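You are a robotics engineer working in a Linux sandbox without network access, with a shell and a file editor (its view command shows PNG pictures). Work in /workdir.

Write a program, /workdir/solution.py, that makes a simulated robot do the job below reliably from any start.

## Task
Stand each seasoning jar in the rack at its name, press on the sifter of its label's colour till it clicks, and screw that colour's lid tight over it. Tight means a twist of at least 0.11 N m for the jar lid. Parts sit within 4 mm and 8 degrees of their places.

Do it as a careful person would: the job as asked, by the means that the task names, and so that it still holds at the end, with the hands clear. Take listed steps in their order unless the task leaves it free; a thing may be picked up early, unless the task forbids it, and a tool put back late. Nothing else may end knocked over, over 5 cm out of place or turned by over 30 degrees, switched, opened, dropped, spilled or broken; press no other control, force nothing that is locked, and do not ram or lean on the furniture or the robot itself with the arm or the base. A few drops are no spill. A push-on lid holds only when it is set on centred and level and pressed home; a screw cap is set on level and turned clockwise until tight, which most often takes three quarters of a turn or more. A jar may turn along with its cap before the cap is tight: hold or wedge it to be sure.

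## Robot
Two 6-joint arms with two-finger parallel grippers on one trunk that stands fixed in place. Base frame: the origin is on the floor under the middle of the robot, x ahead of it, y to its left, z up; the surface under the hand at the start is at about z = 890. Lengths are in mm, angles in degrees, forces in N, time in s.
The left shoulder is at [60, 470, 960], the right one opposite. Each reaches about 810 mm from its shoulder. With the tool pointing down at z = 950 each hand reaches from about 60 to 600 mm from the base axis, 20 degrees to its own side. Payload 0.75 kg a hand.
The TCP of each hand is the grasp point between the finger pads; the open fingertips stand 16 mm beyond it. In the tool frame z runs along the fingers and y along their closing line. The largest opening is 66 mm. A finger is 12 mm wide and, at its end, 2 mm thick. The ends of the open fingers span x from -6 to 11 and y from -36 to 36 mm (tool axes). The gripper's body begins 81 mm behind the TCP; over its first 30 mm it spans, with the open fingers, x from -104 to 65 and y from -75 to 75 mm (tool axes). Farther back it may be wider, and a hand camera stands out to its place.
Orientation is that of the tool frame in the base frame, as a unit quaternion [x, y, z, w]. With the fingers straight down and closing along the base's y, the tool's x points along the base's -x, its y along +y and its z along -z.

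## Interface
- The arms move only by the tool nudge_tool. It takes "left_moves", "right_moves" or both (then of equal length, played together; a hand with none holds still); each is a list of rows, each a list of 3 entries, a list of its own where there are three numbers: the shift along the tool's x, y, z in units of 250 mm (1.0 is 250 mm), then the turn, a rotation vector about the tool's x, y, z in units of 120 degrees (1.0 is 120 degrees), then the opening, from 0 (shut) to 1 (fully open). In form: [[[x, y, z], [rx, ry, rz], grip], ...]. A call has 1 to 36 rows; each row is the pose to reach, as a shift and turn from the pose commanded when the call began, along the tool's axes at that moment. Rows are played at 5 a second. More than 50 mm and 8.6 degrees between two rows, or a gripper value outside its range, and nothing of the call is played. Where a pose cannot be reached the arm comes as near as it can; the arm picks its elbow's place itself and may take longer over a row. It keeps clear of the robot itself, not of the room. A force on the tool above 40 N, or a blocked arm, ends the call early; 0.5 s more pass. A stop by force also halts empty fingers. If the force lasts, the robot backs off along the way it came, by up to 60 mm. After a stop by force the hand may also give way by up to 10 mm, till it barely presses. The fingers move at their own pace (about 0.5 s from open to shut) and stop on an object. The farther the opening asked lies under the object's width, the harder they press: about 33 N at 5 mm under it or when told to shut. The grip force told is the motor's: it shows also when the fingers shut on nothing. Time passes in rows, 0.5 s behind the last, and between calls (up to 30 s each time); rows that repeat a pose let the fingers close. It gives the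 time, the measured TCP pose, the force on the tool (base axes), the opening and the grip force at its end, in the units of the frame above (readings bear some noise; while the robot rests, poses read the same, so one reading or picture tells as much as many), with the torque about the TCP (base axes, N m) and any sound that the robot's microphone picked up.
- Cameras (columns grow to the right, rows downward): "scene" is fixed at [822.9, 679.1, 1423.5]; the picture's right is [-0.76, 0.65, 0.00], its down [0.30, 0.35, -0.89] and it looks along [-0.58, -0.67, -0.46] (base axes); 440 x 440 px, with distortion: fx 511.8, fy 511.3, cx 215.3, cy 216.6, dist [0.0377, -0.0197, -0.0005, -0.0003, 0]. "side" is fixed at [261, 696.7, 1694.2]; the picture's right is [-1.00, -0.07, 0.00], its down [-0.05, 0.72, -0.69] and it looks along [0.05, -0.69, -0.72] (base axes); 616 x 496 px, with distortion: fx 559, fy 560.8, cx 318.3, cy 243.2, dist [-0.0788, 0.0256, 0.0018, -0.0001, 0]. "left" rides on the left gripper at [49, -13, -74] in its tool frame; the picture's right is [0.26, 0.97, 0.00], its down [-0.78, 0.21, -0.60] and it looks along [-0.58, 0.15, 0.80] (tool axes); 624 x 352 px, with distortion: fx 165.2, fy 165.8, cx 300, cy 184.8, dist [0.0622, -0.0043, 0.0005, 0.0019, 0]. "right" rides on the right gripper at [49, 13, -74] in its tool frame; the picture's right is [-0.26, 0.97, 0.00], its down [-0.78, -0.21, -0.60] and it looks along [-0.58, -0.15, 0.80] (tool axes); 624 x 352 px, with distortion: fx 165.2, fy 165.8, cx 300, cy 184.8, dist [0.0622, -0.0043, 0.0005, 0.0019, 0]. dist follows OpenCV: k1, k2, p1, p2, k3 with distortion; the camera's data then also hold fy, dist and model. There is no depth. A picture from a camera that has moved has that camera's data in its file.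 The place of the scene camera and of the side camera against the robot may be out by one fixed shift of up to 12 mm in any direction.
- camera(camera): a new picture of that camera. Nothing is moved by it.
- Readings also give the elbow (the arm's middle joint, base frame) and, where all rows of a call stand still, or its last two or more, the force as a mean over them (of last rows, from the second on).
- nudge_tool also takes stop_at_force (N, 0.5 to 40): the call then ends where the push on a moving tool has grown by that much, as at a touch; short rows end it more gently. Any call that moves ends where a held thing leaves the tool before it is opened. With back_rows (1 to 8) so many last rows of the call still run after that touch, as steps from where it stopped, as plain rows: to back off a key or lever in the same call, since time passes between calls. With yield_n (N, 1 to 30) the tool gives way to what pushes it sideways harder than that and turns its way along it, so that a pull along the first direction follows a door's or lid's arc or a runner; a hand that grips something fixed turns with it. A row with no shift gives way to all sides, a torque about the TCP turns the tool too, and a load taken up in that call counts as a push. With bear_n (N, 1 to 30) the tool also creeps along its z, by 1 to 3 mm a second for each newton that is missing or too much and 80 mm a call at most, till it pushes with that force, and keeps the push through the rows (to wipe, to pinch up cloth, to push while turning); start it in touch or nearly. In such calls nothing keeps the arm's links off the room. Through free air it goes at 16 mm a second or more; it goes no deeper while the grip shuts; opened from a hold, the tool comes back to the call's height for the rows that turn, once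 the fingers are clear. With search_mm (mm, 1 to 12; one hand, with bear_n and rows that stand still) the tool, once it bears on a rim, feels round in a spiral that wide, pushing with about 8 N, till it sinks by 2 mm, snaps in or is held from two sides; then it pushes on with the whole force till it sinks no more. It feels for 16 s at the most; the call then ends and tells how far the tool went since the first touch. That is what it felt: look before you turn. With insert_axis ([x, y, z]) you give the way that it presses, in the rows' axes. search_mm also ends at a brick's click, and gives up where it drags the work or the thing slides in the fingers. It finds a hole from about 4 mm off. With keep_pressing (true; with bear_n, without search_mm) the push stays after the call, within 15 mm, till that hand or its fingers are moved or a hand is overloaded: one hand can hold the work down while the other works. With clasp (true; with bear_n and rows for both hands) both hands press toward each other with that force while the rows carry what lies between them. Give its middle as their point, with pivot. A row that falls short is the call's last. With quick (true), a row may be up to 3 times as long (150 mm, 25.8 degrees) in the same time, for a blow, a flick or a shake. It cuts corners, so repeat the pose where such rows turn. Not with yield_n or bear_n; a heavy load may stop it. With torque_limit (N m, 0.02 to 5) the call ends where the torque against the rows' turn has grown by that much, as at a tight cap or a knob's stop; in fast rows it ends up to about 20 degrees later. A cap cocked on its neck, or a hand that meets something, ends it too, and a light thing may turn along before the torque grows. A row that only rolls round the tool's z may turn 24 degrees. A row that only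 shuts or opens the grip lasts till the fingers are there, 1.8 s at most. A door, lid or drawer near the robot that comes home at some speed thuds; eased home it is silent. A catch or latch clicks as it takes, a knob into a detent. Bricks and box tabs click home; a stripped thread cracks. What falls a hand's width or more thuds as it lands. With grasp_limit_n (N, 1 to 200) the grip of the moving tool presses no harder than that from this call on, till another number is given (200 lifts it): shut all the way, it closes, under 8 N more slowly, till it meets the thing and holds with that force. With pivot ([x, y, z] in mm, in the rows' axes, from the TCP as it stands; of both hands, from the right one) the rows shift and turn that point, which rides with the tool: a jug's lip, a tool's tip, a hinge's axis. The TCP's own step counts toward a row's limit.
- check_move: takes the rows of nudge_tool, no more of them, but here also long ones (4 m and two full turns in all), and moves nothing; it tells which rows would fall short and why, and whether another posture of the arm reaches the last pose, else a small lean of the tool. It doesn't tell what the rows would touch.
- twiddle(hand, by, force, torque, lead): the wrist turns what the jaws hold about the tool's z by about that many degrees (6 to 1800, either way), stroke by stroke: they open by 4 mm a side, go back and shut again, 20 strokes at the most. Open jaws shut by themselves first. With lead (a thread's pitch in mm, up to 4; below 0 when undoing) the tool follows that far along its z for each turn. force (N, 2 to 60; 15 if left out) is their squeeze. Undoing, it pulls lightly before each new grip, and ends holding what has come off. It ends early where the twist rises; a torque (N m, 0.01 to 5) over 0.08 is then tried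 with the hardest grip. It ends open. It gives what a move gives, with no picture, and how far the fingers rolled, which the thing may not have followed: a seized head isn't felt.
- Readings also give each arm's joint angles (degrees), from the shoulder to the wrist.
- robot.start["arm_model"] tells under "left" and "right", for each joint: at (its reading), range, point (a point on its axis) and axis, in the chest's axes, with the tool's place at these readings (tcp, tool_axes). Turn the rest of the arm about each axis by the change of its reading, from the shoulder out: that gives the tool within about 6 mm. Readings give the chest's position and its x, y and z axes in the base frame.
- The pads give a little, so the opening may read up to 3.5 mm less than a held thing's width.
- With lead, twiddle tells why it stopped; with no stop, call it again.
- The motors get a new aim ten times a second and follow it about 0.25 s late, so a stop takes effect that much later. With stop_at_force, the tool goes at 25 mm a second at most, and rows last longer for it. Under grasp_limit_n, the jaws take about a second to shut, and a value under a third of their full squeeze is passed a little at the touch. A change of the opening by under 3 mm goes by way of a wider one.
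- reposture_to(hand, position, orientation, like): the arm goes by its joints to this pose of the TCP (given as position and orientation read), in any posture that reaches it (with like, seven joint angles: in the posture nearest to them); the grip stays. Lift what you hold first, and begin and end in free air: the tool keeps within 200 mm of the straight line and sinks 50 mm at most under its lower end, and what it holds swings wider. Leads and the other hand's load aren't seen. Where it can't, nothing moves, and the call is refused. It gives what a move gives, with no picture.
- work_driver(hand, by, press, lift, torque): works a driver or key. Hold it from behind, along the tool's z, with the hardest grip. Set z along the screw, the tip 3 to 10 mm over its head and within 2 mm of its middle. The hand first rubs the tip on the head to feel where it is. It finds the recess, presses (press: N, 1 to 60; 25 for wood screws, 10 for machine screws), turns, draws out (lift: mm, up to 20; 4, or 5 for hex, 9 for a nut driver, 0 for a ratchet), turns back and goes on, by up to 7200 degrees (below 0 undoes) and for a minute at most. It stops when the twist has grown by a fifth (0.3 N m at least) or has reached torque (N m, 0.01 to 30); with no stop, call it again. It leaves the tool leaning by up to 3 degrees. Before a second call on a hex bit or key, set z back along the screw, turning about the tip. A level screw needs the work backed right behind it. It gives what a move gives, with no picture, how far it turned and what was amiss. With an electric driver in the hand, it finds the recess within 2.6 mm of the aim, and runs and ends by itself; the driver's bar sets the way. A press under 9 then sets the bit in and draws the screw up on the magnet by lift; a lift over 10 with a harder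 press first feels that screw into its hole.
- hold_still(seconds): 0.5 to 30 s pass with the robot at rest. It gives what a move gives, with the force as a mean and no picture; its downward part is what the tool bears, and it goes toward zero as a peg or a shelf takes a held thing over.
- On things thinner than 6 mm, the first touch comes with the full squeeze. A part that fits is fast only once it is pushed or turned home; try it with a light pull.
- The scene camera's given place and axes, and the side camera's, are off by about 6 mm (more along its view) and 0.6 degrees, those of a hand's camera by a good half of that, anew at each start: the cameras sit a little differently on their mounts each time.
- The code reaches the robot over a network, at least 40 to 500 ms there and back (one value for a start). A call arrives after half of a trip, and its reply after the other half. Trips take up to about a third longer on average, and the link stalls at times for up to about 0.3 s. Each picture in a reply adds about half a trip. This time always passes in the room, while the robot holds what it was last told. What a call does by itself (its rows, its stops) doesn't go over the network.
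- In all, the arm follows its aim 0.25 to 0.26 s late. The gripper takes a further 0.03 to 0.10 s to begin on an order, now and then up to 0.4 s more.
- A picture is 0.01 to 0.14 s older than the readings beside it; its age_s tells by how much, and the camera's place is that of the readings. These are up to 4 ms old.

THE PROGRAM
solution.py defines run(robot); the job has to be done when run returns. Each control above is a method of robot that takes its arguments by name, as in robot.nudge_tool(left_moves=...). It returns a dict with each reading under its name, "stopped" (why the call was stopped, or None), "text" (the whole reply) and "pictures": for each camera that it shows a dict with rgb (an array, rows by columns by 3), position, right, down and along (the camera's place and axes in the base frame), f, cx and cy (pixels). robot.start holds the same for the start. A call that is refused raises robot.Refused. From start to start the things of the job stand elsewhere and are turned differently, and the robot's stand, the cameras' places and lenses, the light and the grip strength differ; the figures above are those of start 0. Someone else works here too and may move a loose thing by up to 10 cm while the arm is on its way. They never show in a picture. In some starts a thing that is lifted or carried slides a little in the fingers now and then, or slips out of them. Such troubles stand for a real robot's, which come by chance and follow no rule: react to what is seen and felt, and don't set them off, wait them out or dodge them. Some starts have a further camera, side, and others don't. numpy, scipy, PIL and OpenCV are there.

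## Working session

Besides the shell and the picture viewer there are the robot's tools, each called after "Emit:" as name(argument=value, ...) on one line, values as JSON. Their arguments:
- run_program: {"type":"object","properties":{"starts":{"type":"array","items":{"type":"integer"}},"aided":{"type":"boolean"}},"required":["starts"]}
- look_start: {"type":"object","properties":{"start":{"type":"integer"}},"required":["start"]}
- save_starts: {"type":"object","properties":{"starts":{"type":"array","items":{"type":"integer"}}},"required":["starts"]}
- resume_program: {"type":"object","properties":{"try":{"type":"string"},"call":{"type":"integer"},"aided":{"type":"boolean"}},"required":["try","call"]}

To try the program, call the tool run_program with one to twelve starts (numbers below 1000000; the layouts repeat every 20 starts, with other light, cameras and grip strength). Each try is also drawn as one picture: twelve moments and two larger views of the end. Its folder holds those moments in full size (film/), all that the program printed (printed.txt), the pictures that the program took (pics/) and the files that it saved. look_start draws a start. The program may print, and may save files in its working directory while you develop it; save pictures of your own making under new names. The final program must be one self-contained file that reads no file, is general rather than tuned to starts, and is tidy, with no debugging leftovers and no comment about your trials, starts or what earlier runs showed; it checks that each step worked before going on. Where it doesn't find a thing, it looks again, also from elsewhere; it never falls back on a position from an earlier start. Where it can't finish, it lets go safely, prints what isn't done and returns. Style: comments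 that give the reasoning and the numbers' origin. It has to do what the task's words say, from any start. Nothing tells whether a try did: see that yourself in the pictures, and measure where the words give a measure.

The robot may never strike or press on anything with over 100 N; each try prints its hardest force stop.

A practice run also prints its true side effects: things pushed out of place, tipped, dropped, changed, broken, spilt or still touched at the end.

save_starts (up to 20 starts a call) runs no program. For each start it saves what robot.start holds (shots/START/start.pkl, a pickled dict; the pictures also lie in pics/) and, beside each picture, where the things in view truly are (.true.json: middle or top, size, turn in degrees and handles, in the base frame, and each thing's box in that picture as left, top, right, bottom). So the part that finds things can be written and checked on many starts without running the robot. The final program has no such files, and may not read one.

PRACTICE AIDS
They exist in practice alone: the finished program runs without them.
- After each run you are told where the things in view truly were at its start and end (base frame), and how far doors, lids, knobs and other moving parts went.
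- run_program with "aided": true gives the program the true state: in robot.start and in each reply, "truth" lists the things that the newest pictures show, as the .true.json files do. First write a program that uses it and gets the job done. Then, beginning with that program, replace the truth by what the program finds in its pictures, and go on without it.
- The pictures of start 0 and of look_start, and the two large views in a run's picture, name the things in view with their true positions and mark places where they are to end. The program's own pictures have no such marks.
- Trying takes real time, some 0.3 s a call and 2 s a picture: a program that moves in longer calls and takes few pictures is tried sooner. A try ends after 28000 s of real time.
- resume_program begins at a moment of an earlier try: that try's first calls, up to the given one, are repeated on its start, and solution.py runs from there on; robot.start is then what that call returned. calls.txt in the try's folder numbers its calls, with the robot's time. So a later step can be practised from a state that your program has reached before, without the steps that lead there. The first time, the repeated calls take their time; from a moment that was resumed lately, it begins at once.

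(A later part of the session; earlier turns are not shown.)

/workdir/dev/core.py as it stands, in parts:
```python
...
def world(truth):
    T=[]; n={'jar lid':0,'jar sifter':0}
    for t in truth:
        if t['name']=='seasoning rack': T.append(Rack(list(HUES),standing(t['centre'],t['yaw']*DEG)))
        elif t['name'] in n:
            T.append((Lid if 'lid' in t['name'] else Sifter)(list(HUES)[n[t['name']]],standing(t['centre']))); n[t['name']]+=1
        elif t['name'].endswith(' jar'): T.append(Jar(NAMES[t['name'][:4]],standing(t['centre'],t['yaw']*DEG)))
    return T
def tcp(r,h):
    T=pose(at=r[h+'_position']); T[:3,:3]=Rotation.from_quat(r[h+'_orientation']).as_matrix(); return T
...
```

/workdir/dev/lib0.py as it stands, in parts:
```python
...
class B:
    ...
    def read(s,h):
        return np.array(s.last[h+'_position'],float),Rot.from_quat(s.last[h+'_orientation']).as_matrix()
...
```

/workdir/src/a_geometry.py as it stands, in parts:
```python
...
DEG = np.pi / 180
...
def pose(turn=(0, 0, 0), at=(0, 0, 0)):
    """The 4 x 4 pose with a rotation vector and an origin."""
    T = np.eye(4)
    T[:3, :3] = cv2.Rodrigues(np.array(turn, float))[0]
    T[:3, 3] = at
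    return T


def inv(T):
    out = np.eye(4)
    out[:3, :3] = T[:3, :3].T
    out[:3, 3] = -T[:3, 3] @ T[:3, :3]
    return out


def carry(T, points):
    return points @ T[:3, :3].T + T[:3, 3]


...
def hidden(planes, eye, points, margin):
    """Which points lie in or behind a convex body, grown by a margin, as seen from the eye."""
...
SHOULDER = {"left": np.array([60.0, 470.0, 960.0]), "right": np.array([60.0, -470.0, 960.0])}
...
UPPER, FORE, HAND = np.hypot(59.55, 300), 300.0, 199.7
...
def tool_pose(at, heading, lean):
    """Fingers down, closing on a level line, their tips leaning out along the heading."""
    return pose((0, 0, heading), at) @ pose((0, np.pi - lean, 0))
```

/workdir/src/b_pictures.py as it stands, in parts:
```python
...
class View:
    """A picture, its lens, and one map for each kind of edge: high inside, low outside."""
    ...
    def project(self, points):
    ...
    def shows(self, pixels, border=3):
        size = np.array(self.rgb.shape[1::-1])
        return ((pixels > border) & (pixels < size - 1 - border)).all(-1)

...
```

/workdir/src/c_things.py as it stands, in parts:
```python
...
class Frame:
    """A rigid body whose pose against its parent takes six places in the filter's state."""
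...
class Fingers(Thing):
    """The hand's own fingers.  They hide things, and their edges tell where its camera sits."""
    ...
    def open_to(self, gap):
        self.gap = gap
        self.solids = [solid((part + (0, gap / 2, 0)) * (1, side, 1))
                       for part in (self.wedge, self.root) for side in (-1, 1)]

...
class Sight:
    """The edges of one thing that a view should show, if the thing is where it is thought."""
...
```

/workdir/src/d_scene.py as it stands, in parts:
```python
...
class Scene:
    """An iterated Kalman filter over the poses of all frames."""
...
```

```bash
cd /workdir; cat dev/core.py dev/rec.py dev/x1.py
```

```text
import glob,pickle,time,sys
for f in sorted(glob.glob('/workdir/src/[a-w]_*.py')): exec(compile(open(f).read(),f,'exec'))
np.set_printoptions(precision=2,suppress=True,linewidth=200)
NAMES={'chil':'red','sesa':'yellow','seaw':'green','sea ':'blue'}
def world(truth):
    T=[]; n={'jar lid':0,'jar sifter':0}
    for t in truth:
        if t['name']=='seasoning rack': T.append(Rack(list(HUES),standing(t['centre'],t['yaw']*DEG)))
        elif t['name'] in n:
            T.append((Lid if 'lid' in t['name'] else Sifter)(list(HUES)[n[t['name']]],standing(t['centre']))); n[t['name']]+=1
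        elif t['name'].endswith(' jar'): T.append(Jar(NAMES[t['name'][:4]],standing(t['centre'],t['yaw']*DEG)))
    return T
def tcp(r,h):
    T=pose(at=r[h+'_position']); T[:3,:3]=Rotation.from_quat(r[h+'_orientation']).as_matrix(); return T
def draw(view,raw,things,screens,k=2):
    im=cv2.resize(np.ascontiguousarray(raw[...,::-1]),None,fx=k,fy=k,interpolation=cv2.INTER_CUBIC); im=(255*(im/255.)**.8).astype(np.uint8)
    for t in things:
        s=Sight(view,t,screens)
        if not s.share: continue
        d,ok=s.offsets(np.zeros(6))
        for uv,o,e in zip(view.project(s.points),ok,d):
            x,y=np.round((uv+.5)*k-.5).astype(int); im[y:y+2,x:x+2]=(0,255,0) if o and abs(e)<1 else (255,0,255)
    return im
import pickle as _pk, time as _tm
np.set_printoptions(precision=2,suppress=True,linewidth=200)
RESUME=None
def _unpack(c):
    c=dict(c); c['pictures']={k:dict(p,rgb=cv2.imdecode(p['png'],1)) for k,p in c.get('pictures',{}).items()}; return c
class Rec:
    def __init__(s,r):
        s.r=r; s.wall={}; s.log=[]; s.old=[]; s.last_truth=None
        if RESUME:
            D=_pk.load(open('/workdir/runs/%s/log.pkl'%RESUME[0],'rb')); s.start=D['start']; s.old=D['log'][:RESUME[1]]
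        else: s.start=r.start
        s.Refused=r.Refused; s.note(s.start)
    def note(s,r): s.last_truth=r.get('truth',s.last_truth)
    def __getattr__(s,name):
        def call(**kw):
            if len(s.log)<len(s.old):
                e=s.old[len(s.log)]; assert e[0]==name,(len(s.log),e[0],name); s.log.append(e); r=_unpack(e[2]); s.note(r)
                if len(s.log)==len(s.old): print('---- live')
                return r
            t0=_tm.time(); r=getattr(s.r,name)(**kw); s.note(r); s.wall[name]=s.wall.get(name,0)+np.array([1,_tm.time()-t0,len(kw.get('left_moves',kw.get('right_moves',[])))])
            c=dict(r); c['pictures']={k:dict({a:b for a,b in p.items() if a!='rgb'},png=cv2.imencode('.png',p['rgb'])[1]) for k,p in r.get('pictures',{}).items()}
            s.log.append((name,kw,c)); return r
        return call
    def save(s,**kw): print('wall',s.wall); _pk.dump(dict(start=s.start,log=s.log,**kw),open('log.pkl','wb'))
NAMES={'chil':'red','sesa':'yellow','seaw':'green','sea ':'blue'}
def world(truth):
    T=[]; n={'jar lid':0,'jar sifter':0}
    for t in truth:
        if t['name']=='seasoning rack': T.append(Rack(list(HUES),standing(t['centre'],t['yaw']*DEG)))
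        elif t['name'] in n:
            T.append((Lid if 'lid' in t['name'] else Sifter)(list(HUES)[n[t['name']]],standing(t['centre']))); n[t['name']]+=1
        elif t['name'].endswith(' jar'): T.append(Jar(NAMES[t['name'][:4]],standing(t['centre'],t['yaw']*DEG)))
    return T
def brief(T): return '(%.1f %.1f %.1f y%.1f t%.1f)'%(*T[:3,3],yaw_of(T)/DEG,tilt_of(T)/DEG)
PINCH=np.array([4,0,10.])
def grasp(at,heading,lean): return tool_pose(at,heading,lean*DEG)@pose(at=-PINCH)
class X:
    def __init__(s,robot):
        s.r=Rec(robot); s.sc=Scene(); s.arms={h:Arm(s.r,h,s.sc) for h in SHOULDER}
        s.T=world(s.r.start['truth'])
        for t in s.T: s.sc.add(t,spreads((2,2,0),(0,0,1)))
        s.by={str(t):t for t in s.T}; s.rack=s.by['seasoning rack']
    def look(s,a,tag=''):
        v=View(s.r.camera(camera=a.side)['pictures'][a.side])
        if not a.load: s.sc.update(v,a.camera,[a.fingers],[])
        near=[t for t in s.T if np.linalg.norm(t.world()[:3,3]-a.camera.world()[:3,3])<(280 if isinstance(t,Jar) else 450)]
        s.sc.update(v,a.camera,near,s.T+[a.fingers])
        print(len(s.r.log),'look',tag,' '.join('%s%s%d'%(t.colour[0],type(t).__name__[0],t.seen*10) for t in near if t.shown>.3),('| load '+brief(a.load.world())+' '+s.tru(a.load)) if a.load else '')
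    def tru(s,t):
        n={'Jar':{'red':'chilli','yellow':'sesame','green':'seaweed','blue':'sea salt'}[t.colour]+' jar','Lid':'jar lid','Sifter':'jar sifter'}[type(t).__name__]
        c=carry(t.world(),np.array([0,0,t.height/2])); L=[u for u in s.r.last_truth if u['name']==n]
        if not L: return '-'
        u=min(L,key=lambda u:np.linalg.norm(c-u['centre'])); return 'est-true %s yaw %s tilt %s'%((c-u['centre']).round(1),u['yaw'],u.get('tilt'))
    def say(s,a,tag):
        r=a.reply; h=a.side; print(len(s.r.log),tag,'tcp',a.tool.world()[:3,3].round(1),'load',brief(a.load.world()) if a.load else '','gap',r[h+'_finger_gap'],'F',r[h+'_ft_force'],'Mz',r[h+'_moment'][2],r['stopped'] or '',[l for l in r['text'].split('\n') if not l.startswith(('left','right','time','chest'))])
    def park(s,a):
        p=np.array([300,380 if a.side=='left' else -380,1080]); now=a.tool.world(); a.go(raised(now,max(0,1080-now[2,3])),tool_pose(p,a.bearing(p),10*DEG))
    def pick(s,a,t,heading,lean,z):
        G=lambda:grasp(t.world()[:3,3]+(0,0,z),heading,lean)
        now=a.tool.world(); top=max(now[2,3],1030); a.go(raised(now,top-now[2,3]),raised(G(),top-G()[2,3]),raised(G(),45),opening=OPEN)
        s.look(a,'hover'); print('settle',a.settle(a.tool,raised(G(),40),spreads((3,2,3),2)))
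        a.go(G(),pace=15); s.say(a,'down'); s.look(a,'at'); print('want',G()[:3,3],'settle',a.settle(a.tool,G(),spreads((1.5,1.5,1.5),1.5)))
        a.grip(0); s.say(a,'shut'); a.load=t
        s.sc.put(t,a.tool,inv(a.tool.world())@t.world(),spreads(2,3)); s.look(a,'held')
        a.go(raised(a.tool.world(),25),pace=15); s.say(a,'lifted'); s.sc.loosen(t,spreads(1,2)); s.look(a,'lifted')
    def release(s,a,gap=OPEN):
        t=a.load; W=t.world(); a.grip(gap); a.load=None; s.sc.put(t,None,W,spreads(1.5,2))
    def align(s,a,goal,rise,tol=(.5,.5,2)):
        t=a.load
        for k in range(4):
            g=a.shoulder_arc(goal(),rise); n=len(s.r.log)
            e=a.settle(t,g,spreads(tol,(1.2,1.2,.8 if isinstance(t,Jar) else 5))); s.look(a,'align e=%.1f n=%d'%(e,len(s.r.log)-n))
            d=inv(a.shoulder_arc(goal(),rise))@t.world(); print('    miss',d[:3,3],turn_of(d)/DEG)
            if np.abs(d[:2,3]).max()<.6 and tilt_of(d)<2*DEG: break
    def bring(s,a,goal,rise,top):
        t=a.load; H=lambda r:raised(goal(),r)@inv(t.local); now=a.tool.world()
        a.go(raised(now,top-t.world()[2,3]),H(top-goal()[2,3]),H(rise+14)); s.say(a,'over'); s.sc.loosen(t,spreads(1,2)); s.look(a,'over')
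        a.go(a.shoulder_arc(goal(),rise)@inv(t.local),pace=10)
def run(robot):
    x=X(robot)
    try:
        L,R=x.arms['left'],x.arms['right']; x.park(R); x.park(L)
        for p,hd,ln in (((360,150,1090),-30,10),((400,80,1060),-70,30),((380,200,1050),0,25)):
            L.go(tool_pose(p,hd*DEG,ln*DEG)); x.look(L,'cal')
        jar=x.by['yellow jar']; seat=lambda:x.rack.world()@x.rack.seat('yellow')
        hb=L.bearing(seat()[:3,3]); ha0=L.bearing(jar.world()[:3,3]); ha=ha0+wrap(hb+yaw_of(jar.world())-yaw_of(seat())-ha0,np.pi/2)
        x.pick(L,jar,ha,25,70); quarter=np.round((yaw_of(jar.world())+hb-ha-yaw_of(seat()))/(np.pi/2))*np.pi/2
        goal=lambda:seat()@pose((0,0,quarter),(0,0,18))
        x.bring(L,goal,6,990); x.align(L,goal,6)
        L.dip(14,free=False); x.say(L,'dip'); x.look(L,'dip')
        for k in range(4):
            L.go(raised(L.tool.world(),-5),pace=5,free=False); x.say(L,'deeper')
        x.look(L,'seated'); x.release(L,55); x.look(L,'released'); print(brief(jar.world()),x.tru(jar))
        L.go(raised(L.tool.world(),40),pace=15); x.look(L,'up'); print(brief(jar.world()),x.tru(jar))
        sf=x.by['yellow sifter']; x.pick(L,sf,L.bearing(sf.world()[:3,3]),25,9)
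        turn=hb-L.bearing(sf.world()[:3,3])+yaw_of(sf.world())
        goal=lambda:pose((0,0,turn),carry(jar.world(),np.array([0,0,78.])))
        x.bring(L,goal,5,990); x.align(L,goal,5)
        L.dip(9,free=False); x.say(L,'dip'); x.look(L,'dip')
        a0=L.aim
        for f in (3,6,10):
            L.play([a0+L.pressing(L.tool.world(),f)]*3,free=False); x.say(L,'press %d'%f)
        L.play(list(np.linspace(L.aim,a0,4)),free=False); x.say(L,'eased'); x.release(L,55); L.go(raised(L.tool.world(),30),pace=15); x.look(L,'up'); print(brief(sf.world()),x.tru(sf))
        x.park(L)
        for p,hd,ln in (((360,-150,1090),30,10),((400,-80,1060),70,30),((380,-200,1050),0,25)):
            R.go(tool_pose(p,hd*DEG,ln*DEG)); x.look(R,'cal')
        lid=x.by['yellow lid']; ha=R.bearing(lid.world()[:3,3]); x.pick(R,lid,ha,32,17); hb=R.bearing(jar.world()[:3,3])+25*DEG
        turn=hb-ha+yaw_of(lid.world()); goal=lambda:pose((0,0,turn),carry(jar.world(),np.array([0,0,82.])))
        x.bring(R,goal,4,995); x.align(R,goal,4)
        for k in range(5):
            R.dip(6,free=False); x.say(R,'dip'); print('     ',x.tru(lid))
        x.look(R,'set')
        axis=carry(jar.world(),np.array([0,0,0.]))
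        about=lambda T,a:pose((0,0,a*DEG),axis)@pose(at=-axis)@T
        for stroke in range(8):
            T0=R.tool.world()
            for k in range(1,6):
                R.play(R.aims_along([about(T0,-(k-1)*12-j*3) for j in (1,2,3,4,4)],4),free=False); r=R.reply
                print(len(x.r.log),'turn',k*12,'did %.1f'%(yaw_of(T0@inv(R.tool.world()))/DEG),'z %.1f'%R.tool.world()[2,3],'M',r['right_moment'],'wind',(R.wind_up()/DEG),x.tru(lid)[-22:],r['stopped'] or '',[l for l in r['text'].split('\n') if 'heard' in l])
            R.play(R.aims_along([R.tool.world()]*2),free=False); R.grip(58,free=False); T1=R.tool.world()
            R.play(R.aims_along([about(T1,a) for a in np.linspace(0,yaw_of(T0@inv(T1))/DEG,11)])); R.settle(R.tool,raised(T0,T1[2,3]-T0[2,3]),spreads((1.5,1.5,2),2)); R.grip(0,free=False)
    finally: x.r.save()
```

```bash
cd /workdir; cat dev/x2.py; ls runs; ls runs/008_start0 | head -20; python3 - <<'E'
import pickle
s=pickle.load(open('shots/3/start.pkl','rb'))
print(s.keys()); print(s['pictures'].keys()); print(s['text'][:1500])
E
cat shots/3/pics/*scene.true.json | head -c 3000
```

```text
RESUME=('008_start0',187)
def run(robot):
    r=Rec(robot); sc=Scene(); R=Arm(r,'right',sc)
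    try:
        for e in r.old: rep=getattr(r,e[0])(**e[1])
        R.take(rep); R.aim=R.joints.read+give(R.joints.read)[0]; R.opening=0
        way=[read_pose(r.old[i][2],'right') for i in (102,104,105,106,107,108)]
        path=lambda a:raised(blend(way[min(4,int(a//12))],way[min(4,int(a//12))+1],a/12-min(4,a//12)),-3)
        def tru():
            o=''
            for u in r.last_truth:
                if u['name'] in('sesame jar','seasoning rack') or (u['name']=='jar lid' and u['centre'][2]>950): o+=' %s z%d y%d'%(u['name'][:4],u['centre'][2],u['yaw'])
            return o
        R.play([R.aim-np.array([0,1.,0,0,0,0])*DEG],free=False); R.grip(62); R.go(raised(path(60),15)); n=0
        for stroke in range(6):
            R.play(R.aims_along([path(a) for a in np.linspace(60,0,10)]+[path(0)])); R.settle(R.tool,path(0),spreads((2,2,2.5),2)); R.grip(0,free=False); T0=R.tool.world()
            for k in range(1,6):
                R.play(R.aims_along([path((k-1)*12+j*4) for j in (1,2,3,3)],2),free=False); p=R.reply
                if k in(1,5) or p['right_moment'][2]>.2: print(len(r.log),k*12,'did %.1f'%(yaw_of(T0@inv(R.tool.world()))/DEG),'z %.1f'%R.tool.world()[2,3],'Mz',p['right_moment'][2],'wind',(R.wind_up()/DEG).round(1),tru(),p['stopped'] or '',[l for l in p['text'].split('\n') if 'heard' in l])
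                if p['right_moment'][2]>.3: n+=1
                if n>2: break
            R.play(R.aims_along([R.tool.world()]*2),free=False); R.grip(62)
            if n>2: break
    finally: r.save()
002_start6
003_start0
004_start0
005_start5
005_start6
006_start1
006_start2
007_start0
008_start0
009_start0
010_start0
011_start0
calls.txt
film
film.png
log.pkl
pics
printed.txt
solution.py
dict_keys(['stopped', 'text', 'time', 'left_position', 'left_orientation', 'left_ft_force', 'left_moment', 'left_finger_gap', 'left_grasp_force', 'left_joint angles', 'left_elbow', 'right_position', 'right_orientation', 'right_ft_force', 'right_moment', 'right_finger_gap', 'right_grasp_force', 'right_joint angles', 'right_elbow', 'chest position', 'chest axes', 'pictures', 'arm_model'])
dict_keys(['scene', 'right', 'left', 'side'])
time: 0.0
left_position: [395.7, 471.6, 1099.3]
left_orientation: [0.0, 1.0, 0.0, -0.01]
left_ft_force: [1.1, 0.1, -0.6]
left_moment: [0.0, 0.02, -0.03]
left_finger_gap: 65.8
left_grasp_force: 0.2
left_joint angles: [-0.3, -3.4, 0.0, 86.4, 0.0, 98.1, -0.3]
left_elbow: [104.2, 470.2, 1263.5]
right_position: [295.2, -195.6, 1107.2]
right_orientation: [-0.002, 1.0, -0.007, -0.006]
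right_ft_force: [-0.4, 0.1, -0.2]
right_moment: [-0.01, -0.01, 0.01]
right_finger_gap: 66.2
right_grasp_force: 0.0
right_joint angles: [49.4, 1.9, 0.0, 78.8, 0.0, 100.5, 49.2]
right_elbow: [105.5, -415.1, 1257.5]
chest position: [-0.1, -0.1, 960.0]
chest axes: [[1.0, 0.0, 0.0], [0.0, 1.0, 0.0], [0.0, 0.0, 1.0]]
{"time_s": 0.0, "things": [{"name": "seasoning rack", "centre": [457.0, -38.0, 904.0], "size": [292.0, 84.0, 28.0], "yaw": -90.0, "tilt": 0, "foot_top_z": [890.0, 918.0], "box": [265, 214, 370, 291]}, {"name": "chilli jar", "centre": [446.0, 195.0, 929.0], "size": [44.0, 44.0, 78.0], "yaw": -54.0, "tilt": 0, "foot_top_z": [890.0, 968.0], "box": [343, 180, 371, 220]}, {"name": "sesame jar", "centre": [382.0, 301.0, 929.0], "size": [44.0, 44.0, 78.0], "yaw": 111.0, "tilt": 0, "foot_top_z": [890.0, 968.0], "box": [332, 166, 354, 202]}, {"name": "seaweed jar", "centre": [463.0, 311.0, 929.0], "size": [44.0, 44.0, 78.0], "yaw": 119.0, "tilt": 0, "foot_top_z": [890.0, 968.0], "box": [367, 169, 393, 207]}, {"name": "sea salt jar", "centre": [348.0, 174.0, 929.0], "size": [44.0, 44.0, 78.0], "yaw": -117.0, "tilt": 0, "foot_top_z": [890.0, 968.0], "box": [294, 176, 324, 215]}, {"name": "jar sifter", "centre": [370.0, -80.0, 896.0], "size": [36.0, 36.0, 11.0], "yaw": -92.0, "tilt": 0, "foot_top_z": [890.0, 901.0], "box": [257, 244, 278, 258]}, {"name": "jar lid", "centre": [477.0, -452.0, 904.0], "size": [46.0, 46.0, 27.0], "yaw": -146.0, "tilt": 0, "foot_top_z": [890.0, 917.0], "box": [188, 356, 231, 403]}, {"name": "jar sifter", "centre": [364.0, 80.0, 896.0], "size": [36.0, 36.0, 11.0], "yaw": -115.0, "tilt": 0, "foot_top_z": [890.0, 901.0], "box": [290, 218, 308, 230]}, {"name": "jar lid", "centre": [501.0, -237.0, 904.0], "size": [46.0, 46.0, 27.0], "yaw": 34.0, "tilt":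 0, "foot_top_z": [890.0, 917.0], "box": [287, 286, 321, 319]}, {"name": "jar sifter", "centre": [353.0, -146.0, 896.0], "size": [36.0, 36.0, 11.0], "yaw": -79.0, "tilt": 0, "foot_top_z": [890.0, 901.0], "box": [231, 255, 252, 270]}, {"name": "jar lid", "centre": [408.0, -235.0, 904.0], "size": [46.0, 46.0, 27.0], "yaw": 110.0, "tilt": 0, "foot_top_z": [890.0, 917.0], "box": [230, 271, 261, 301]}, {"name": "jar sifter", "centre": [352.0, -8.0, 896.0], "size": [36.0, 36.0, 11.0], "yaw": 171.0, "tilt": 0, "foot_top_z": [890.0, 901.0], "box": [265, 230, 285, 243]}, {"name": "jar lid", "centre": [412.0, -339.0, 904.0], "size": [46.0, 46.0, 27.0], "yaw": 147.0, "tilt": 0, "foot_top_z": [890.0, 917.0], "box": [194, 300, 229, 336]}, {"name": "kitchen scale tare button", "centre": [604.0, -95.0, 909.0], "handles": [[604.0, -95.0, 911.0]], "moves": "slides", "axis": [0.0, 0.0, -1.0], "now": -0.0, "shut_open": [0.0, 2.0]}, {"name": "teaspoon", "centre": [570.0, 200.0, 897.0], "size": [140.0, 29.0, 14.0], "yaw": -90.0, "tilt": 0, "foot_top_z": [890.0, 904.0], "handles": [[570.0, 219.0, 897.0]], "box": [406, 215, 426, 235]}, {"name": "cereal bowl", "centre": [640.0, -230.0, 921.0], "size": [130.0, 128.0, 62.0], "yaw": -90.0, "tilt": 0, "foot_top_z": [890.0, 952.0], "box": [360, 270, 442, 349]}]}
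```

View /workdir/start0/pics/000_side.png

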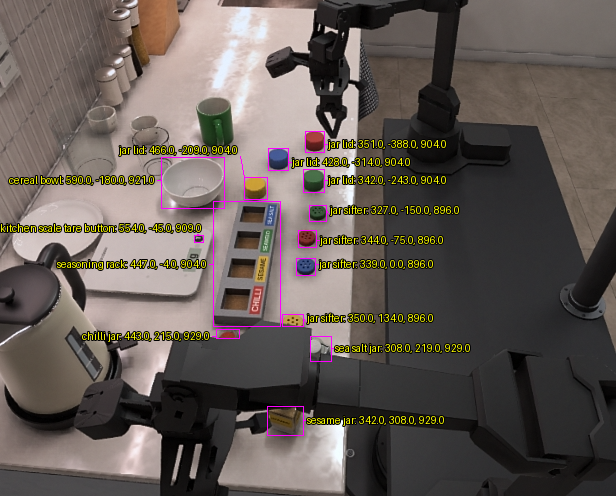

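View /workdir/start0/pics/000_scene.png

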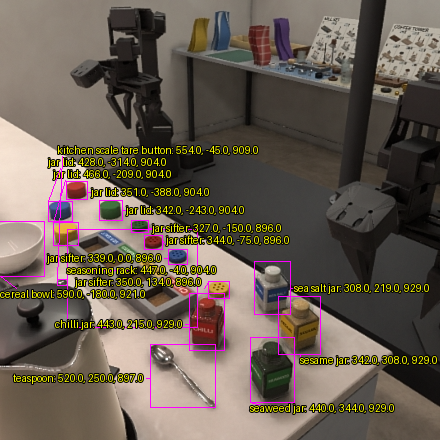

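```bash
cd /workdir; cat > dev/mont.py <<'E'
import sys,pickle,cv2,numpy as np
def load(run):
    D=pickle.load(open('/workdir/runs/%s/log.pkl'%run,'rb')); return D
if __name__=='__main__':
    D=load(sys.argv[1]); idx=[int(a) for a in sys.argv[2].split(',')]
    ims=[]
    for i in idx:
        e=D['log'][i]
        for k,p in e[2]['pictures'].items():
            im=cv2.imdecode(p['png'],1)[...,::-1].copy(); cv2.putText(im,str(i),(5,20),0,.6,(0,255,255),2); ims.append(cv2.resize(im,(624,352)))
    while len(ims)%2: ims.append(ims[0]*0)
    cv2.imwrite('/tmp/m.png',np.vstack([np.hstack(ims[i:i+2]) for i in range(0,len(ims),2)]))
E
python3 - <<'E'
import pickle
D=pickle.load(open('/workdir/runs/008_start0/log.pkl','rb'))
print([i for i,e in enumerate(D['log']) if e[0]=='camera'])
e=D['log'][3]; print(e[0],e[2].keys()); print(e[2]['text']); print({k:v for k,v in list(e[2]['pictures'].values())[0].items() if k!='png'})
e=D['log'][4]; print(e[0],e[2].keys()); print(e[2]['text'][-700:])
E
python3 dev/mont.py 008_start0 3,5,7,9; cat runs/008_start0/printed.txt | head -70 | cut -c1-220
```

```text
[3, 5, 7, 9, 12, 14, 16, 18, 20, 22, 27, 29, 31, 33, 36, 38, 40, 42, 47, 49, 56, 59, 61, 63, 65, 68, 70, 72, 74, 79, 86, 93, 97, 103]
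camera dict_keys(['stopped', 'text', 'taken', 'truth', 'pictures'])
taken
{'position': array([ 302.7,  166.9, 1154.1]), 'right': array([ 0.2625,  0.9639, -0.0447]), 'down': array([ 0.6737, -0.15  ,  0.7236]), 'along': array([ 0.6908, -0.22  , -0.6888]), 'f': 165.2, 'cx': 300.0, 'cy': 184.8, 'fy': 165.8, 'dist': array([ 0.0622, -0.0043,  0.0005,  0.0019,  0.    ]), 'model': 'radial', 'age_s': 0.026}
nudge_tool dict_keys(['stopped', 'text', 'time', 'left_position', 'left_orientation', 'left_ft_force', 'left_moment', 'left_finger_gap', 'left_grasp_force', 'left_joint angles', 'left_elbow', 'right_position', 'right_orientation', 'right_ft_force', 'right_moment', 'right_finger_gap', 'right_grasp_force', 'right_joint angles', 'right_elbow', "left joints allow a turn about the tool's z of", 'chest position', 'chest axes', 'truth', 'pictures'])
n: [0.566, 0.789, -0.141, 0.193]
left_ft_force: [-6.2, 4.6, -2.5]
left_moment: [0.16, 0.05, 0.05]
left_finger_gap: 65.6
left_grasp_force: 0.1
left_joint angles: [44.0, 14.0, 0.0, 76.9, 13.9, 64.9, -30.5]
left_elbow: [152.1, 377.0, 1236.3]
right_position: [299.3, -380.0, 1080.4]
right_orientation: [-0.176, 0.98, 0.016, 0.087]
right_ft_force: [3.2, 2.9, 2.9]
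right_moment: [-0.09, 0.04, -0.11]
right_finger_gap: 66.2
right_grasp_force: 0.1
right_joint angles: [20.6, -26.1, 0.0, 112.0, 0.0, 84.0, 0.2]
right_elbow: [-15.0, -497.9, 1253.0]
left joints allow a turn about the tool's z of: [140.0, -200.0]
chest position: [0.1, 0.0, 960.0]
chest axes: [[1.0, 0.0, 0.0], [0.0, 1.0, 0.0], [0.0, 0.0, 1.0]]
4 look cal sR8 rS10 yS8 gS9 bS9 
6 look cal sR9 rS10 yL10 gS9 bS7 
8 look cal sR9 rJ7 yJ8 
10 look hover sR5 rJ5 gJ6 bJ6 yS9 
settle 0.0940140661143018
12 down tcp [342.8 310.2 969.2] load  gap 65.6 F [0.7, 0.7, 3.7] Mz -0.02  []
13 look at sR4 rJ4 yJ8 gJ6 bJ6 
want [342.13 309.08 970.75] settle 0.8103139286504708
14 shut tcp [342.8 310.  968.6] load  gap 35.7 F [-0.9, -0.1, 1.3] Mz 0.05  []
15 look held sR5 rJ6 yJ9 gJ5 bJ8 | load (342.8 309.2 889.7 y76.7 t1.2) est-true [ 0.2 -0.5 -0.3] yaw 76.0 tilt 1
16 lifted tcp [341.  309.6 991.9] load (340.0 308.8 912.8 y76.4 t1.6) gap 35.7 F [0.1, -1.7, -5.8] Mz -0.01  []
17 look lifted sR6 yJ7 gJ5 bJ6 | load (340.4 308.5 912.3 y75.5 t1.7) est-true [ 0.5 -0.5 -0.7] yaw 76.0 tilt 2
18 over tcp [ 455.6   36.  1015.4] load (456.9 35.7 936.0 y90.9 t0.6) gap 35.7 F [11.4, -11.0, 0.8] Mz -0.08  []
19 look over sR9 yJ8 gS8 gL7 | load (456.5 36.2 934.0 y91.1 t0.7) est-true [-0.4  0.7  1. ] yaw 91.0 tilt 0
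21 look align e=0.7 n=0 sR9 yJ8 rS10 gS9 gL7 | load (454.9 31.5 922.8 y90.7 t0.6) est-true [ 0.5  0.8 -0.2] yaw 91.0 tilt 1
    miss [-0.37  0.03 -1.23] [-0.18 -0.12  0.03]
22 dip tcp [452.9  32.1 995.1] load (454.6 31.3 915.9 y90.4 t0.3) gap 35.8 F [-4.4, 6.2, 1.4] Mz -0.07  []
23 look dip sR9 yJ8 rS10 gS8 gL7 | load (454.3 31.3 915.4 y90.5 t0.2) est-true [0.2 0.2 0.4] yaw 90.0 tilt 0
24 deeper tcp [452.7  31.7 990.8] load (454.4 30.7 911.5 y90.6 t0.2) gap 35.8 F [2.6, -0.7, 3.2] Mz 0.0  []
25 deeper tcp [452.5  31.9 986.8] load (453.9 30.9 907.5 y90.5 t0.1) gap 35.8 F [0.8, -1.4, 1.9] Mz 0.0  []
26 deeper tcp [452.5  32.1 982.9] load (454.0 31.0 903.6 y90.5 t0.2) gap 35.8 F [1.1, -1.1, 2.2] Mz 0.0  []
27 deeper tcp [452.8  32.  979.8] load (454.6 30.6 900.6 y90.5 t0.4) gap 35.8 F [2.7, -3.4, 8.1] Mz -0.01  []
28 look seated sR9 yJ9 rS10 gS7 | load (454.1 30.5 900.5 y90.5 t0.4) est-true [-0.1 -0.3  0.5] yaw 91.0 tilt 1
30 look released sR8 yJ7 rS9 gS8 
(453.6 31.4 900.5 y90.4 t0.3) est-true [0.5 0.3 0.5] yaw 91.0 tilt 0
32 look up sR9 yJ8 gS9 gL8 
(453.3 31.3 900.0 y90.8 t0.5) est-true [ 0.6  0.1 -0. ] yaw 91.0 tilt 0
34 look hover sR5 rJ6 yJ6 yS9 yL4 
settle 0.24529606612031588
36 down tcp [350.3 135.5 908.8] load  gap 66.0 F [-0.1, -1.7, 3.7] Mz -0.02  []
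37 look at sR4 yJ6 yS9 yL3 
want [349.99 134.75 909.75] settle 0.6256204779338655
38 shut tcp [350.4 135.2 908.2] load  gap 34.8 F [0.3, -1.0, 3.0] Mz 0.08  []
39 look held sR5 yJ6 yS8 | load (352.0 133.8 890.0 y0.0 t1.3) est-true [ 0.9 -0.1 -0.5] yaw 34.0 tilt 0
40 lifted tcp [350.2 135.4 932.7] load (351.7 134.1 914.9 y-0.1 t1.3) gap 34.8 F [-0.4, -0.6, -4.8] Mz 0.01  []
41 look lifted sR4 rJ8 yJ6 yS9 | load (352.0 134.0 915.4 y-0.1 t1.9) est-true [ 0.8  0.1 -0.1] yaw 34.0 tilt 0
42 over tcp [ 452.6   32.5 1015. ] load (453.9 31.3 997.2 y1.1 t0.1) gap 34.8 F [-10.2, 10.5, -4.2] Mz -0.04  []
43 look over sR9 rS9 yS9 gS9 gL8 | load (454.1 31.4 996.6 y1.0 t1.6) est-true [ 1.3 -0.5  0.1] yaw 35.0 tilt 2
48 look align e=0.6 n=3 sR9 yJ8 rS10 yS9 gS8 gL8 | load (454.2 31.3 983.1 y1.0 t0.9) est-true [ 1.1 -0.7 -0.4] yaw 35.0 tilt 1
    miss [0.54 0.17 0.28] [ 0.29 -0.58  0.04]
49 dip tcp [452.7  31.7 995.1] load (454.5 30.5 976.9 y1.0 t0.7) gap 34.8 F [-5.9, 5.7, -1.3] Mz -0.03  []
50 look dip sR9 yJ9 rS9 yS10 gS7 | load (454.6 30.4 976.6 y1.0 t0.8) est-true [ 1.5 -0.6 -0.9] yaw 35.0 tilt 1
51 press 3 tcp [452.4  32.1 992.2] load (454.2 31.0 973.8 y1.0 t0.9) gap 34.8 F [1.1, -0.9, 4.0] Mz -0.05  []
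52 press 6 tcp [451.9  32.5 988.7] load (453.6 31.5 970.3 y1.1 t1.0) gap 34.8 F [-5.9, 7.4, 1.3] Mz -0.03  ['heard: snap']
53 press 10 tcp [452.   32.4 988.6] load (453.7 31.5 970.2 y0.9 t1.3) gap 34.8 F [3.2, -3.6, 8.4] Mz 0.12  []
54 eased tcp [452.5  31.5 988.7] load (454.2 30.5 970.3 y1.0 t1.0) gap 34.8 F [-0.1, 0.7, -0.6] Mz -0.01  []
57 look up sR9 rS8 yS8 gS8 gL8 
(454.4 30.7 970.4 y1.0 t1.0) est-true [ 0.4 -0.4 -0.1] yaw 35.0 tilt 0
60 look cal sR7 rS10 yL9 gS10 gL6 bS9 bL9 
62 look cal sR9 yS8 bS10 
64 look cal sR9 rL10 yS10 yL9 gL9 bL9 
66 look hover sR9 yL9 
settle 0.3660946453640185
68 down tcp [ 465.5 -209.1  918.5] load  gap 66.2 F [2.4, 1.5, 3.8] Mz -0.02  []
69 look at yL9 
want [ 464.49 -210.04  917.6 ] settle 0.8843163839534842
70 shut tcp [ 465.5 -209.   917.8] load  gap 44.9 F [-2.0, -1.4, 2.7] Mz -0.03  []
71 look held yL8 | load (466.9 -208.4 890.3 y-0.0 t2.5) est-true [ 0.3 -0.5 -0.2] yaw -31.0 tilt 0
72 lifted tcp [ 464.1 -210.   940.5] load (465.5 -209.3 913.0 y0.1 t2.5) gap 44.9 F [-0.8, 0.4, -5.4] Mz -0.03  []
73 look lifted yL9 | load (465.4 -209.1 913.3 y0.1 t2.3) est-true [-0.1 -0.2 -0.2] yaw -31.0 tilt 0
74 over tcp [ 450.3   28.3 1027.3] load (450.2 28.8 999.8 y44.2 t0.0) gap 44.9 F [6.2, 5.3, -1.4] Mz 0.07  []
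75 look over yJ6 yL6 | load (450.2 29.9 998.3 y44.2 t0.2) est-true [ 0.1 -0.  -0.2] yaw 13.0 tilt 2
80 look align e=0.9 n=3 yJ8 yL5 | load (453.1 30.8 983.6 y43.4 t0.3) est-true [ 0.2  0.8 -0.9] yaw 12.0 tilt 2
    miss [-0.2   0.66 -2.23] [ 0.29  0.43 -0.9 ]
87 look align e=1.5 n=6 yJ8 yL5 | load (453.8 31.8 985.7 y43.9 t0.5) est-true [ 0.7  0.7 -0.8] yaw 13.0 tilt 2
    miss [ 0.99  0.92 -0.04] [ 0.18 -0.08 -0.39]
94 look align e=2.8 n=6 yJ8 yL5 | load (452.8 29.3 986.0 y44.6 t0.2) est-true [ 0.7  0.3 -0.5] yaw 13.0 tilt 2
    miss [-1.49 -0.15  0.24] [-0.28  0.43  0.29]
98 look align e=0.8 n=3 yJ7 yL5 | load (453.4 30.7 987.6 y45.0 t0.6) est-true [ 0.3  0.6 -0.9] yaw 14.0 tilt 2
    miss [-0.05  0.45  1.81] [-0.26 -0.21  0.71]
```

View /tmp/m.png

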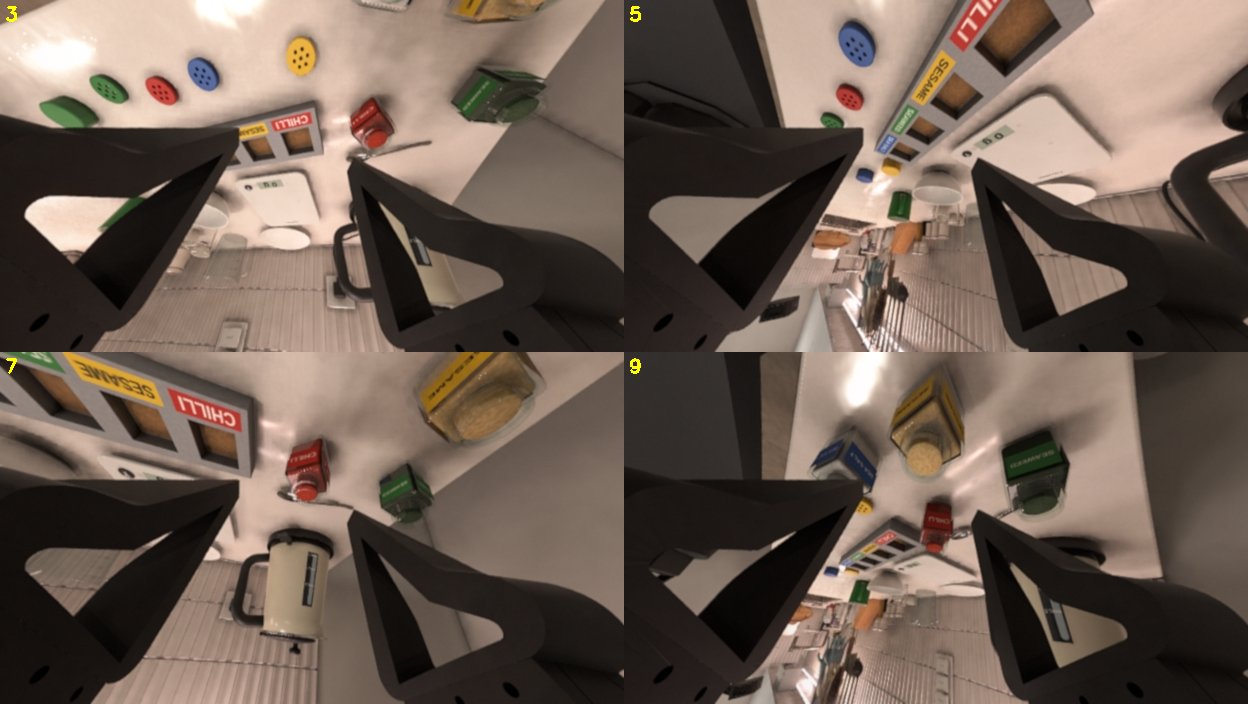

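```bash
cd /workdir; python3 - <<'E'
import pickle
s=pickle.load(open('shots/3/start.pkl','rb'))
for side in ('left','right'):
    m=s['arm_model'][side]
    print(side,[(j['range']) for j in (m['joints'] if 'joints' in m else m)])
L=pickle.load(open('dev/lay.pkl','rb')); print(type(L), type(L[0]), list(L[0])[:3] if isinstance(L[0],dict) else L[0][:1])
import numpy as np
import collections
R=collections.defaultdict(list)
for k in range(20):
    T=L[k].values() if isinstance(L[k],dict) else L[k]
    for t in T:
        if isinstance(t,dict) and 'jar' not in t['name']: R[t['name']].append(t['centre']+t.get('size',[0,0,0]))
for n,v in R.items():
    v=np.array(v); print(n,len(v),v.min(0),v.max(0))
E
```

```text
Traceback (most recent call last):
  File "<stdin>", line 5, in <module>
TypeError: string indices must be integers, not 'str'
```

```bash
cd /workdir; python3 - <<'E'
import pickle
s=pickle.load(open('shots/3/start.pkl','rb'))
for side in ('left','right'):
    m=s['arm_model'][side]
    print(side,[(k,v['range']) for k,v in m.items() if isinstance(v,dict) and 'range' in v], str(m)[:200])
L=pickle.load(open('dev/lay.pkl','rb')); print(type(L), type(L[0]), str(L[0])[:300])
import numpy as np
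import collections
R=collections.defaultdict(list)
for k in range(20):
    T=L[k].values() if isinstance(L[k],dict) else L[k]
    for t in T:
        if isinstance(t,dict) and 'jar' not in t['name']: R[t['name']].append(t['centre']+t.get('size',[0,0,0]))
for n,v in R.items():
    v=np.array(v); print(n,len(v),v.min(0),v.max(0))
E
```

```text
left [] {'at': [-0.31, -3.36, 0.0, 86.42, 0.04, 98.12, -0.34], 'range': [[-175.0, 175.0], [-104.0, 70.0], [0.0, 0.0], [2.0, 178.0], [-175.0, 175.0], [-105.0, 126.0], [-175.0, 175.0]], 'point': [[60.0, 470.0, 
right [] {'at': [49.41, 1.86, 0.0, 78.76, 0.02, 100.52, 49.18], 'range': [[-175.0, 175.0], [-104.0, 70.0], [0.0, 0.0], [2.0, 178.0], [-175.0, 175.0], [-105.0, 126.0], [-175.0, 175.0]], 'point': [[60.0, -470.0,
<class 'dict'> <class 'list'> [{'name': 'cereal bowl', 'centre': [590.0, -180.0, 921.0], 'yaw': -90.0}, {'name': 'chilli jar', 'centre': [443.0, 215.0, 929.0], 'yaw': 124.0}, {'name': 'jar lid', 'centre': [342.0, -243.0, 904.0], 'yaw': 75.0}, {'name': 'jar lid', 'centre': [351.0, -388.0, 904.0], 'yaw': 124.0}, {'name': 'jar lid'
cereal bowl 16 [ 590. -230.  921.    0.    0.    0.] [ 690. -130.  921.    0.    0.    0.]
kitchen scale tare button 19 [ 554. -145.  909.    0.    0.    0.] [654.  55. 909.   0.   0.   0.]
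seasoning rack 20 [413. -49. 904.   0.   0.   0.] [547. 107. 904.   0.   0.   0.]
teaspoon 12 [520. 150. 897.   0.   0.   0.] [620. 300. 897.   0.   0.   0.]
mug 5 [ 580. -430.  937.    0.    0.    0.] [ 630. -330.  937.    0.    0.    0.]
kettle switch 1 [663. 112. 928.   0.   0.   0.] [663. 112. 928.   0.   0.   0.]
```

```bash
cd /workdir; cat > dev/cov.py <<'E'
exec(open('/workdir/dev/core.py').read())
S=[pickle.load(open('/workdir/shots/%d/start.pkl'%k,'rb')) for k in range(20)]
L=pickle.load(open('/workdir/dev/lay.pkl','rb'))
rng=np.random.default_rng(0)
def cover(stations,side):
    out=[];rk=[]
    sg=1 if side=='left' else -1
    for k in range(20):
        s=S[k]; T=world(L[k]); v=View(s['pictures'][side]); mount=inv(tcp(s,side))@v.pose
        tool=Frame(); f=Fingers(tool); f.open_to(66)
        cnt={}; rv=[]
        for x,y,z,h,l in stations:
            tool.local=tool_pose((x,sg*y,z),sg*h*DEG,l*DEG)@pose(rng.normal(size=3)*2*DEG); v.pose=tool.local@mount
            for i,t in enumerate(T):
                d=np.linalg.norm(t.world()[:3,3]+(0,0,t.height/2)-v.pose[:3,3])
                if isinstance(t,Rack):
                    p=carry(t.world(),np.array([(xx+dx,t.plate_y,t.plate_z) for xx in t.places.values() for dx in (-20,20)]))
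                    ok=v.shows(v.project(p))
                    for pl in f.solids: ok&=~hidden(pl,carry(inv(tool.local),v.pose[:3,3]),carry(inv(tool.local),p),1)
                    rv.append(int(ok.all()))
                elif t.world()[1,3]*sg>0:
                    cnt[i]=cnt.get(i,0)+(Sight(v,t,T+[f]).share>.6 and d<(300 if isinstance(t,Jar) else 400))
        out+=[(c,k,str(T[i]),T[i].world()[:2,3]) for i,c in cnt.items()]; rk.append(rv)
    print(side,'hist',np.bincount([o[0] for o in out]),[o for o in out if o[0]<1][:6]); rk=np.array(rk); print(' rack per station',rk.sum(0),'first',np.bincount([np.argmax(list(r)+[1]) for r in rk]))
    sc=Scene()
    print(' stretch',[int(np.linalg.norm(tool_pose((x,y,z),h*DEG,l*DEG)[:3,3]-HAND*tool_pose((x,y,z),h*DEG,l*DEG)[:3,2]-SHOULDER['left'])) for x,y,z,h,l in stations])
if __name__=='__main__':
  for st in ([(400,130,1110,-10,25),(340,130,1110,-10,25),(470,150,1100,-10,25),(400,70,1060,-70,30),(280,130,1080,-30,10),(280,330,1080,0,10),(380,330,1080,0,15),(470,330,1080,0,25)],
           [(390,120,1110,-5,30),(330,120,1110,-5,30),(450,130,1110,-5,30),(400,70,1060,-70,30),(300,130,1080,-30,10),(290,330,1080,0,15),(380,330,1080,0,20),(470,330,1080,0,25)],
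           [(390,120,1110,5,30),(330,120,1110,5,30),(450,130,1110,5,30),(400,70,1060,-70,30),(300,130,1080,-30,10),(260,330,1080,10,20),(360,330,1080,10,20),(460,330,1080,10,25)]):
    for side in ('left','right'): cover(st,side)
E
python3 dev/cov.py
```

```text
left hist [ 1 32 43 36  9  3] [(np.int64(0), 1, 'yellow jar', array([428., 328.]))]
 rack per station [15 18  4  6  4  0  0  0] first [15  5]
 stretch [530, 504, 550, 511, 490, 392, 435, 464]
right hist [ 0  5 18 32 33 22  2  3] []
 rack per station [15 17  2  9  4  0  0  0] first [15  5]
 stretch [530, 504, 550, 511, 490, 392, 435, 464]
left hist [ 1 31 51 28  4  9] [(np.int64(0), 17, 'blue jar', array([274., 184.]))]
 rack per station [11 18  4  7  0  0  0  0] first [11  7  0  0  0  0  0  0  2]
 stretch [523, 499, 546, 511, 498, 386, 421, 464]
right hist [ 0 10 15 37 22 16 12  3] []
 rack per station [10 19  2  7  1  0  0  0] first [10  9  0  0  0  0  0  0  1]
 stretch [523, 499, 546, 511, 498, 386, 421, 464]
left hist [ 1 50 34 27  5  5  2] [(np.int64(0), 17, 'blue jar', array([274., 184.]))]
 rack per station [ 4 12  2  7  3  0  0  0] first [4 8 0 2 0 0 0 0 6]
 stretch [534, 511, 557, 511, 498, 367, 414, 463]
right hist [ 0 18  9 28 21 25 10  4] []
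 rack per station [2 9 0 8 2 0 0 0] first [2 7 0 2 0 0 0 0 9]
 stretch [534, 511, 557, 511, 498, 367, 414, 463]
```

```bash
cd /workdir; cat > dev/cov2.py <<'E'
__name__='x'
exec(open('/workdir/dev/cov.py').read())
for st in ([(360,130,1120,-20,25),(440,130,1110,-15,25),(400,60,1060,-70,30),(290,130,1080,-20,10),(280,300,1080,-20,10),(350,340,1090,-10,15),(420,340,1090,-10,20),(490,320,1080,-10,30)],
           [(360,130,1130,-15,20),(440,130,1120,-15,20),(400,60,1060,-70,30),(290,130,1080,-20,10),(280,280,1090,-20,10),(350,330,1100,-15,10),(420,330,1100,-15,15),(490,300,1090,-15,25)],):
    for side in ('left','right'): cover(st,side)
E
python3 dev/cov2.py
```

```text
left hist [ 0 31 59 25  3  5  1] []
 rack per station [17 10  6  3  0  1  1  0] first [17  3]
 stretch [511, 547, 517, 496, 400, 419, 447, 461]
right hist [ 0  2 25 39 17 25  7] []
 rack per station [19 10  9  0  0  3  1  0] first [19  1]
 stretch [511, 547, 517, 496, 400, 419, 447, 461]
left hist [ 1 39 31 38  7  6  2] [(np.int64(0), 18, 'red jar', array([451., 155.]))]
 rack per station [18 13  6  3  0  3  4  2] first [18  2]
 stretch [535, 568, 517, 496, 416, 443, 472, 490]
right hist [ 0  1 11 41 25 26 11] []
 rack per station [17 13  7  0  0  1  5  0] first [17  3]
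 stretch [535, 568, 517, 496, 416, 443, 472, 490]
```

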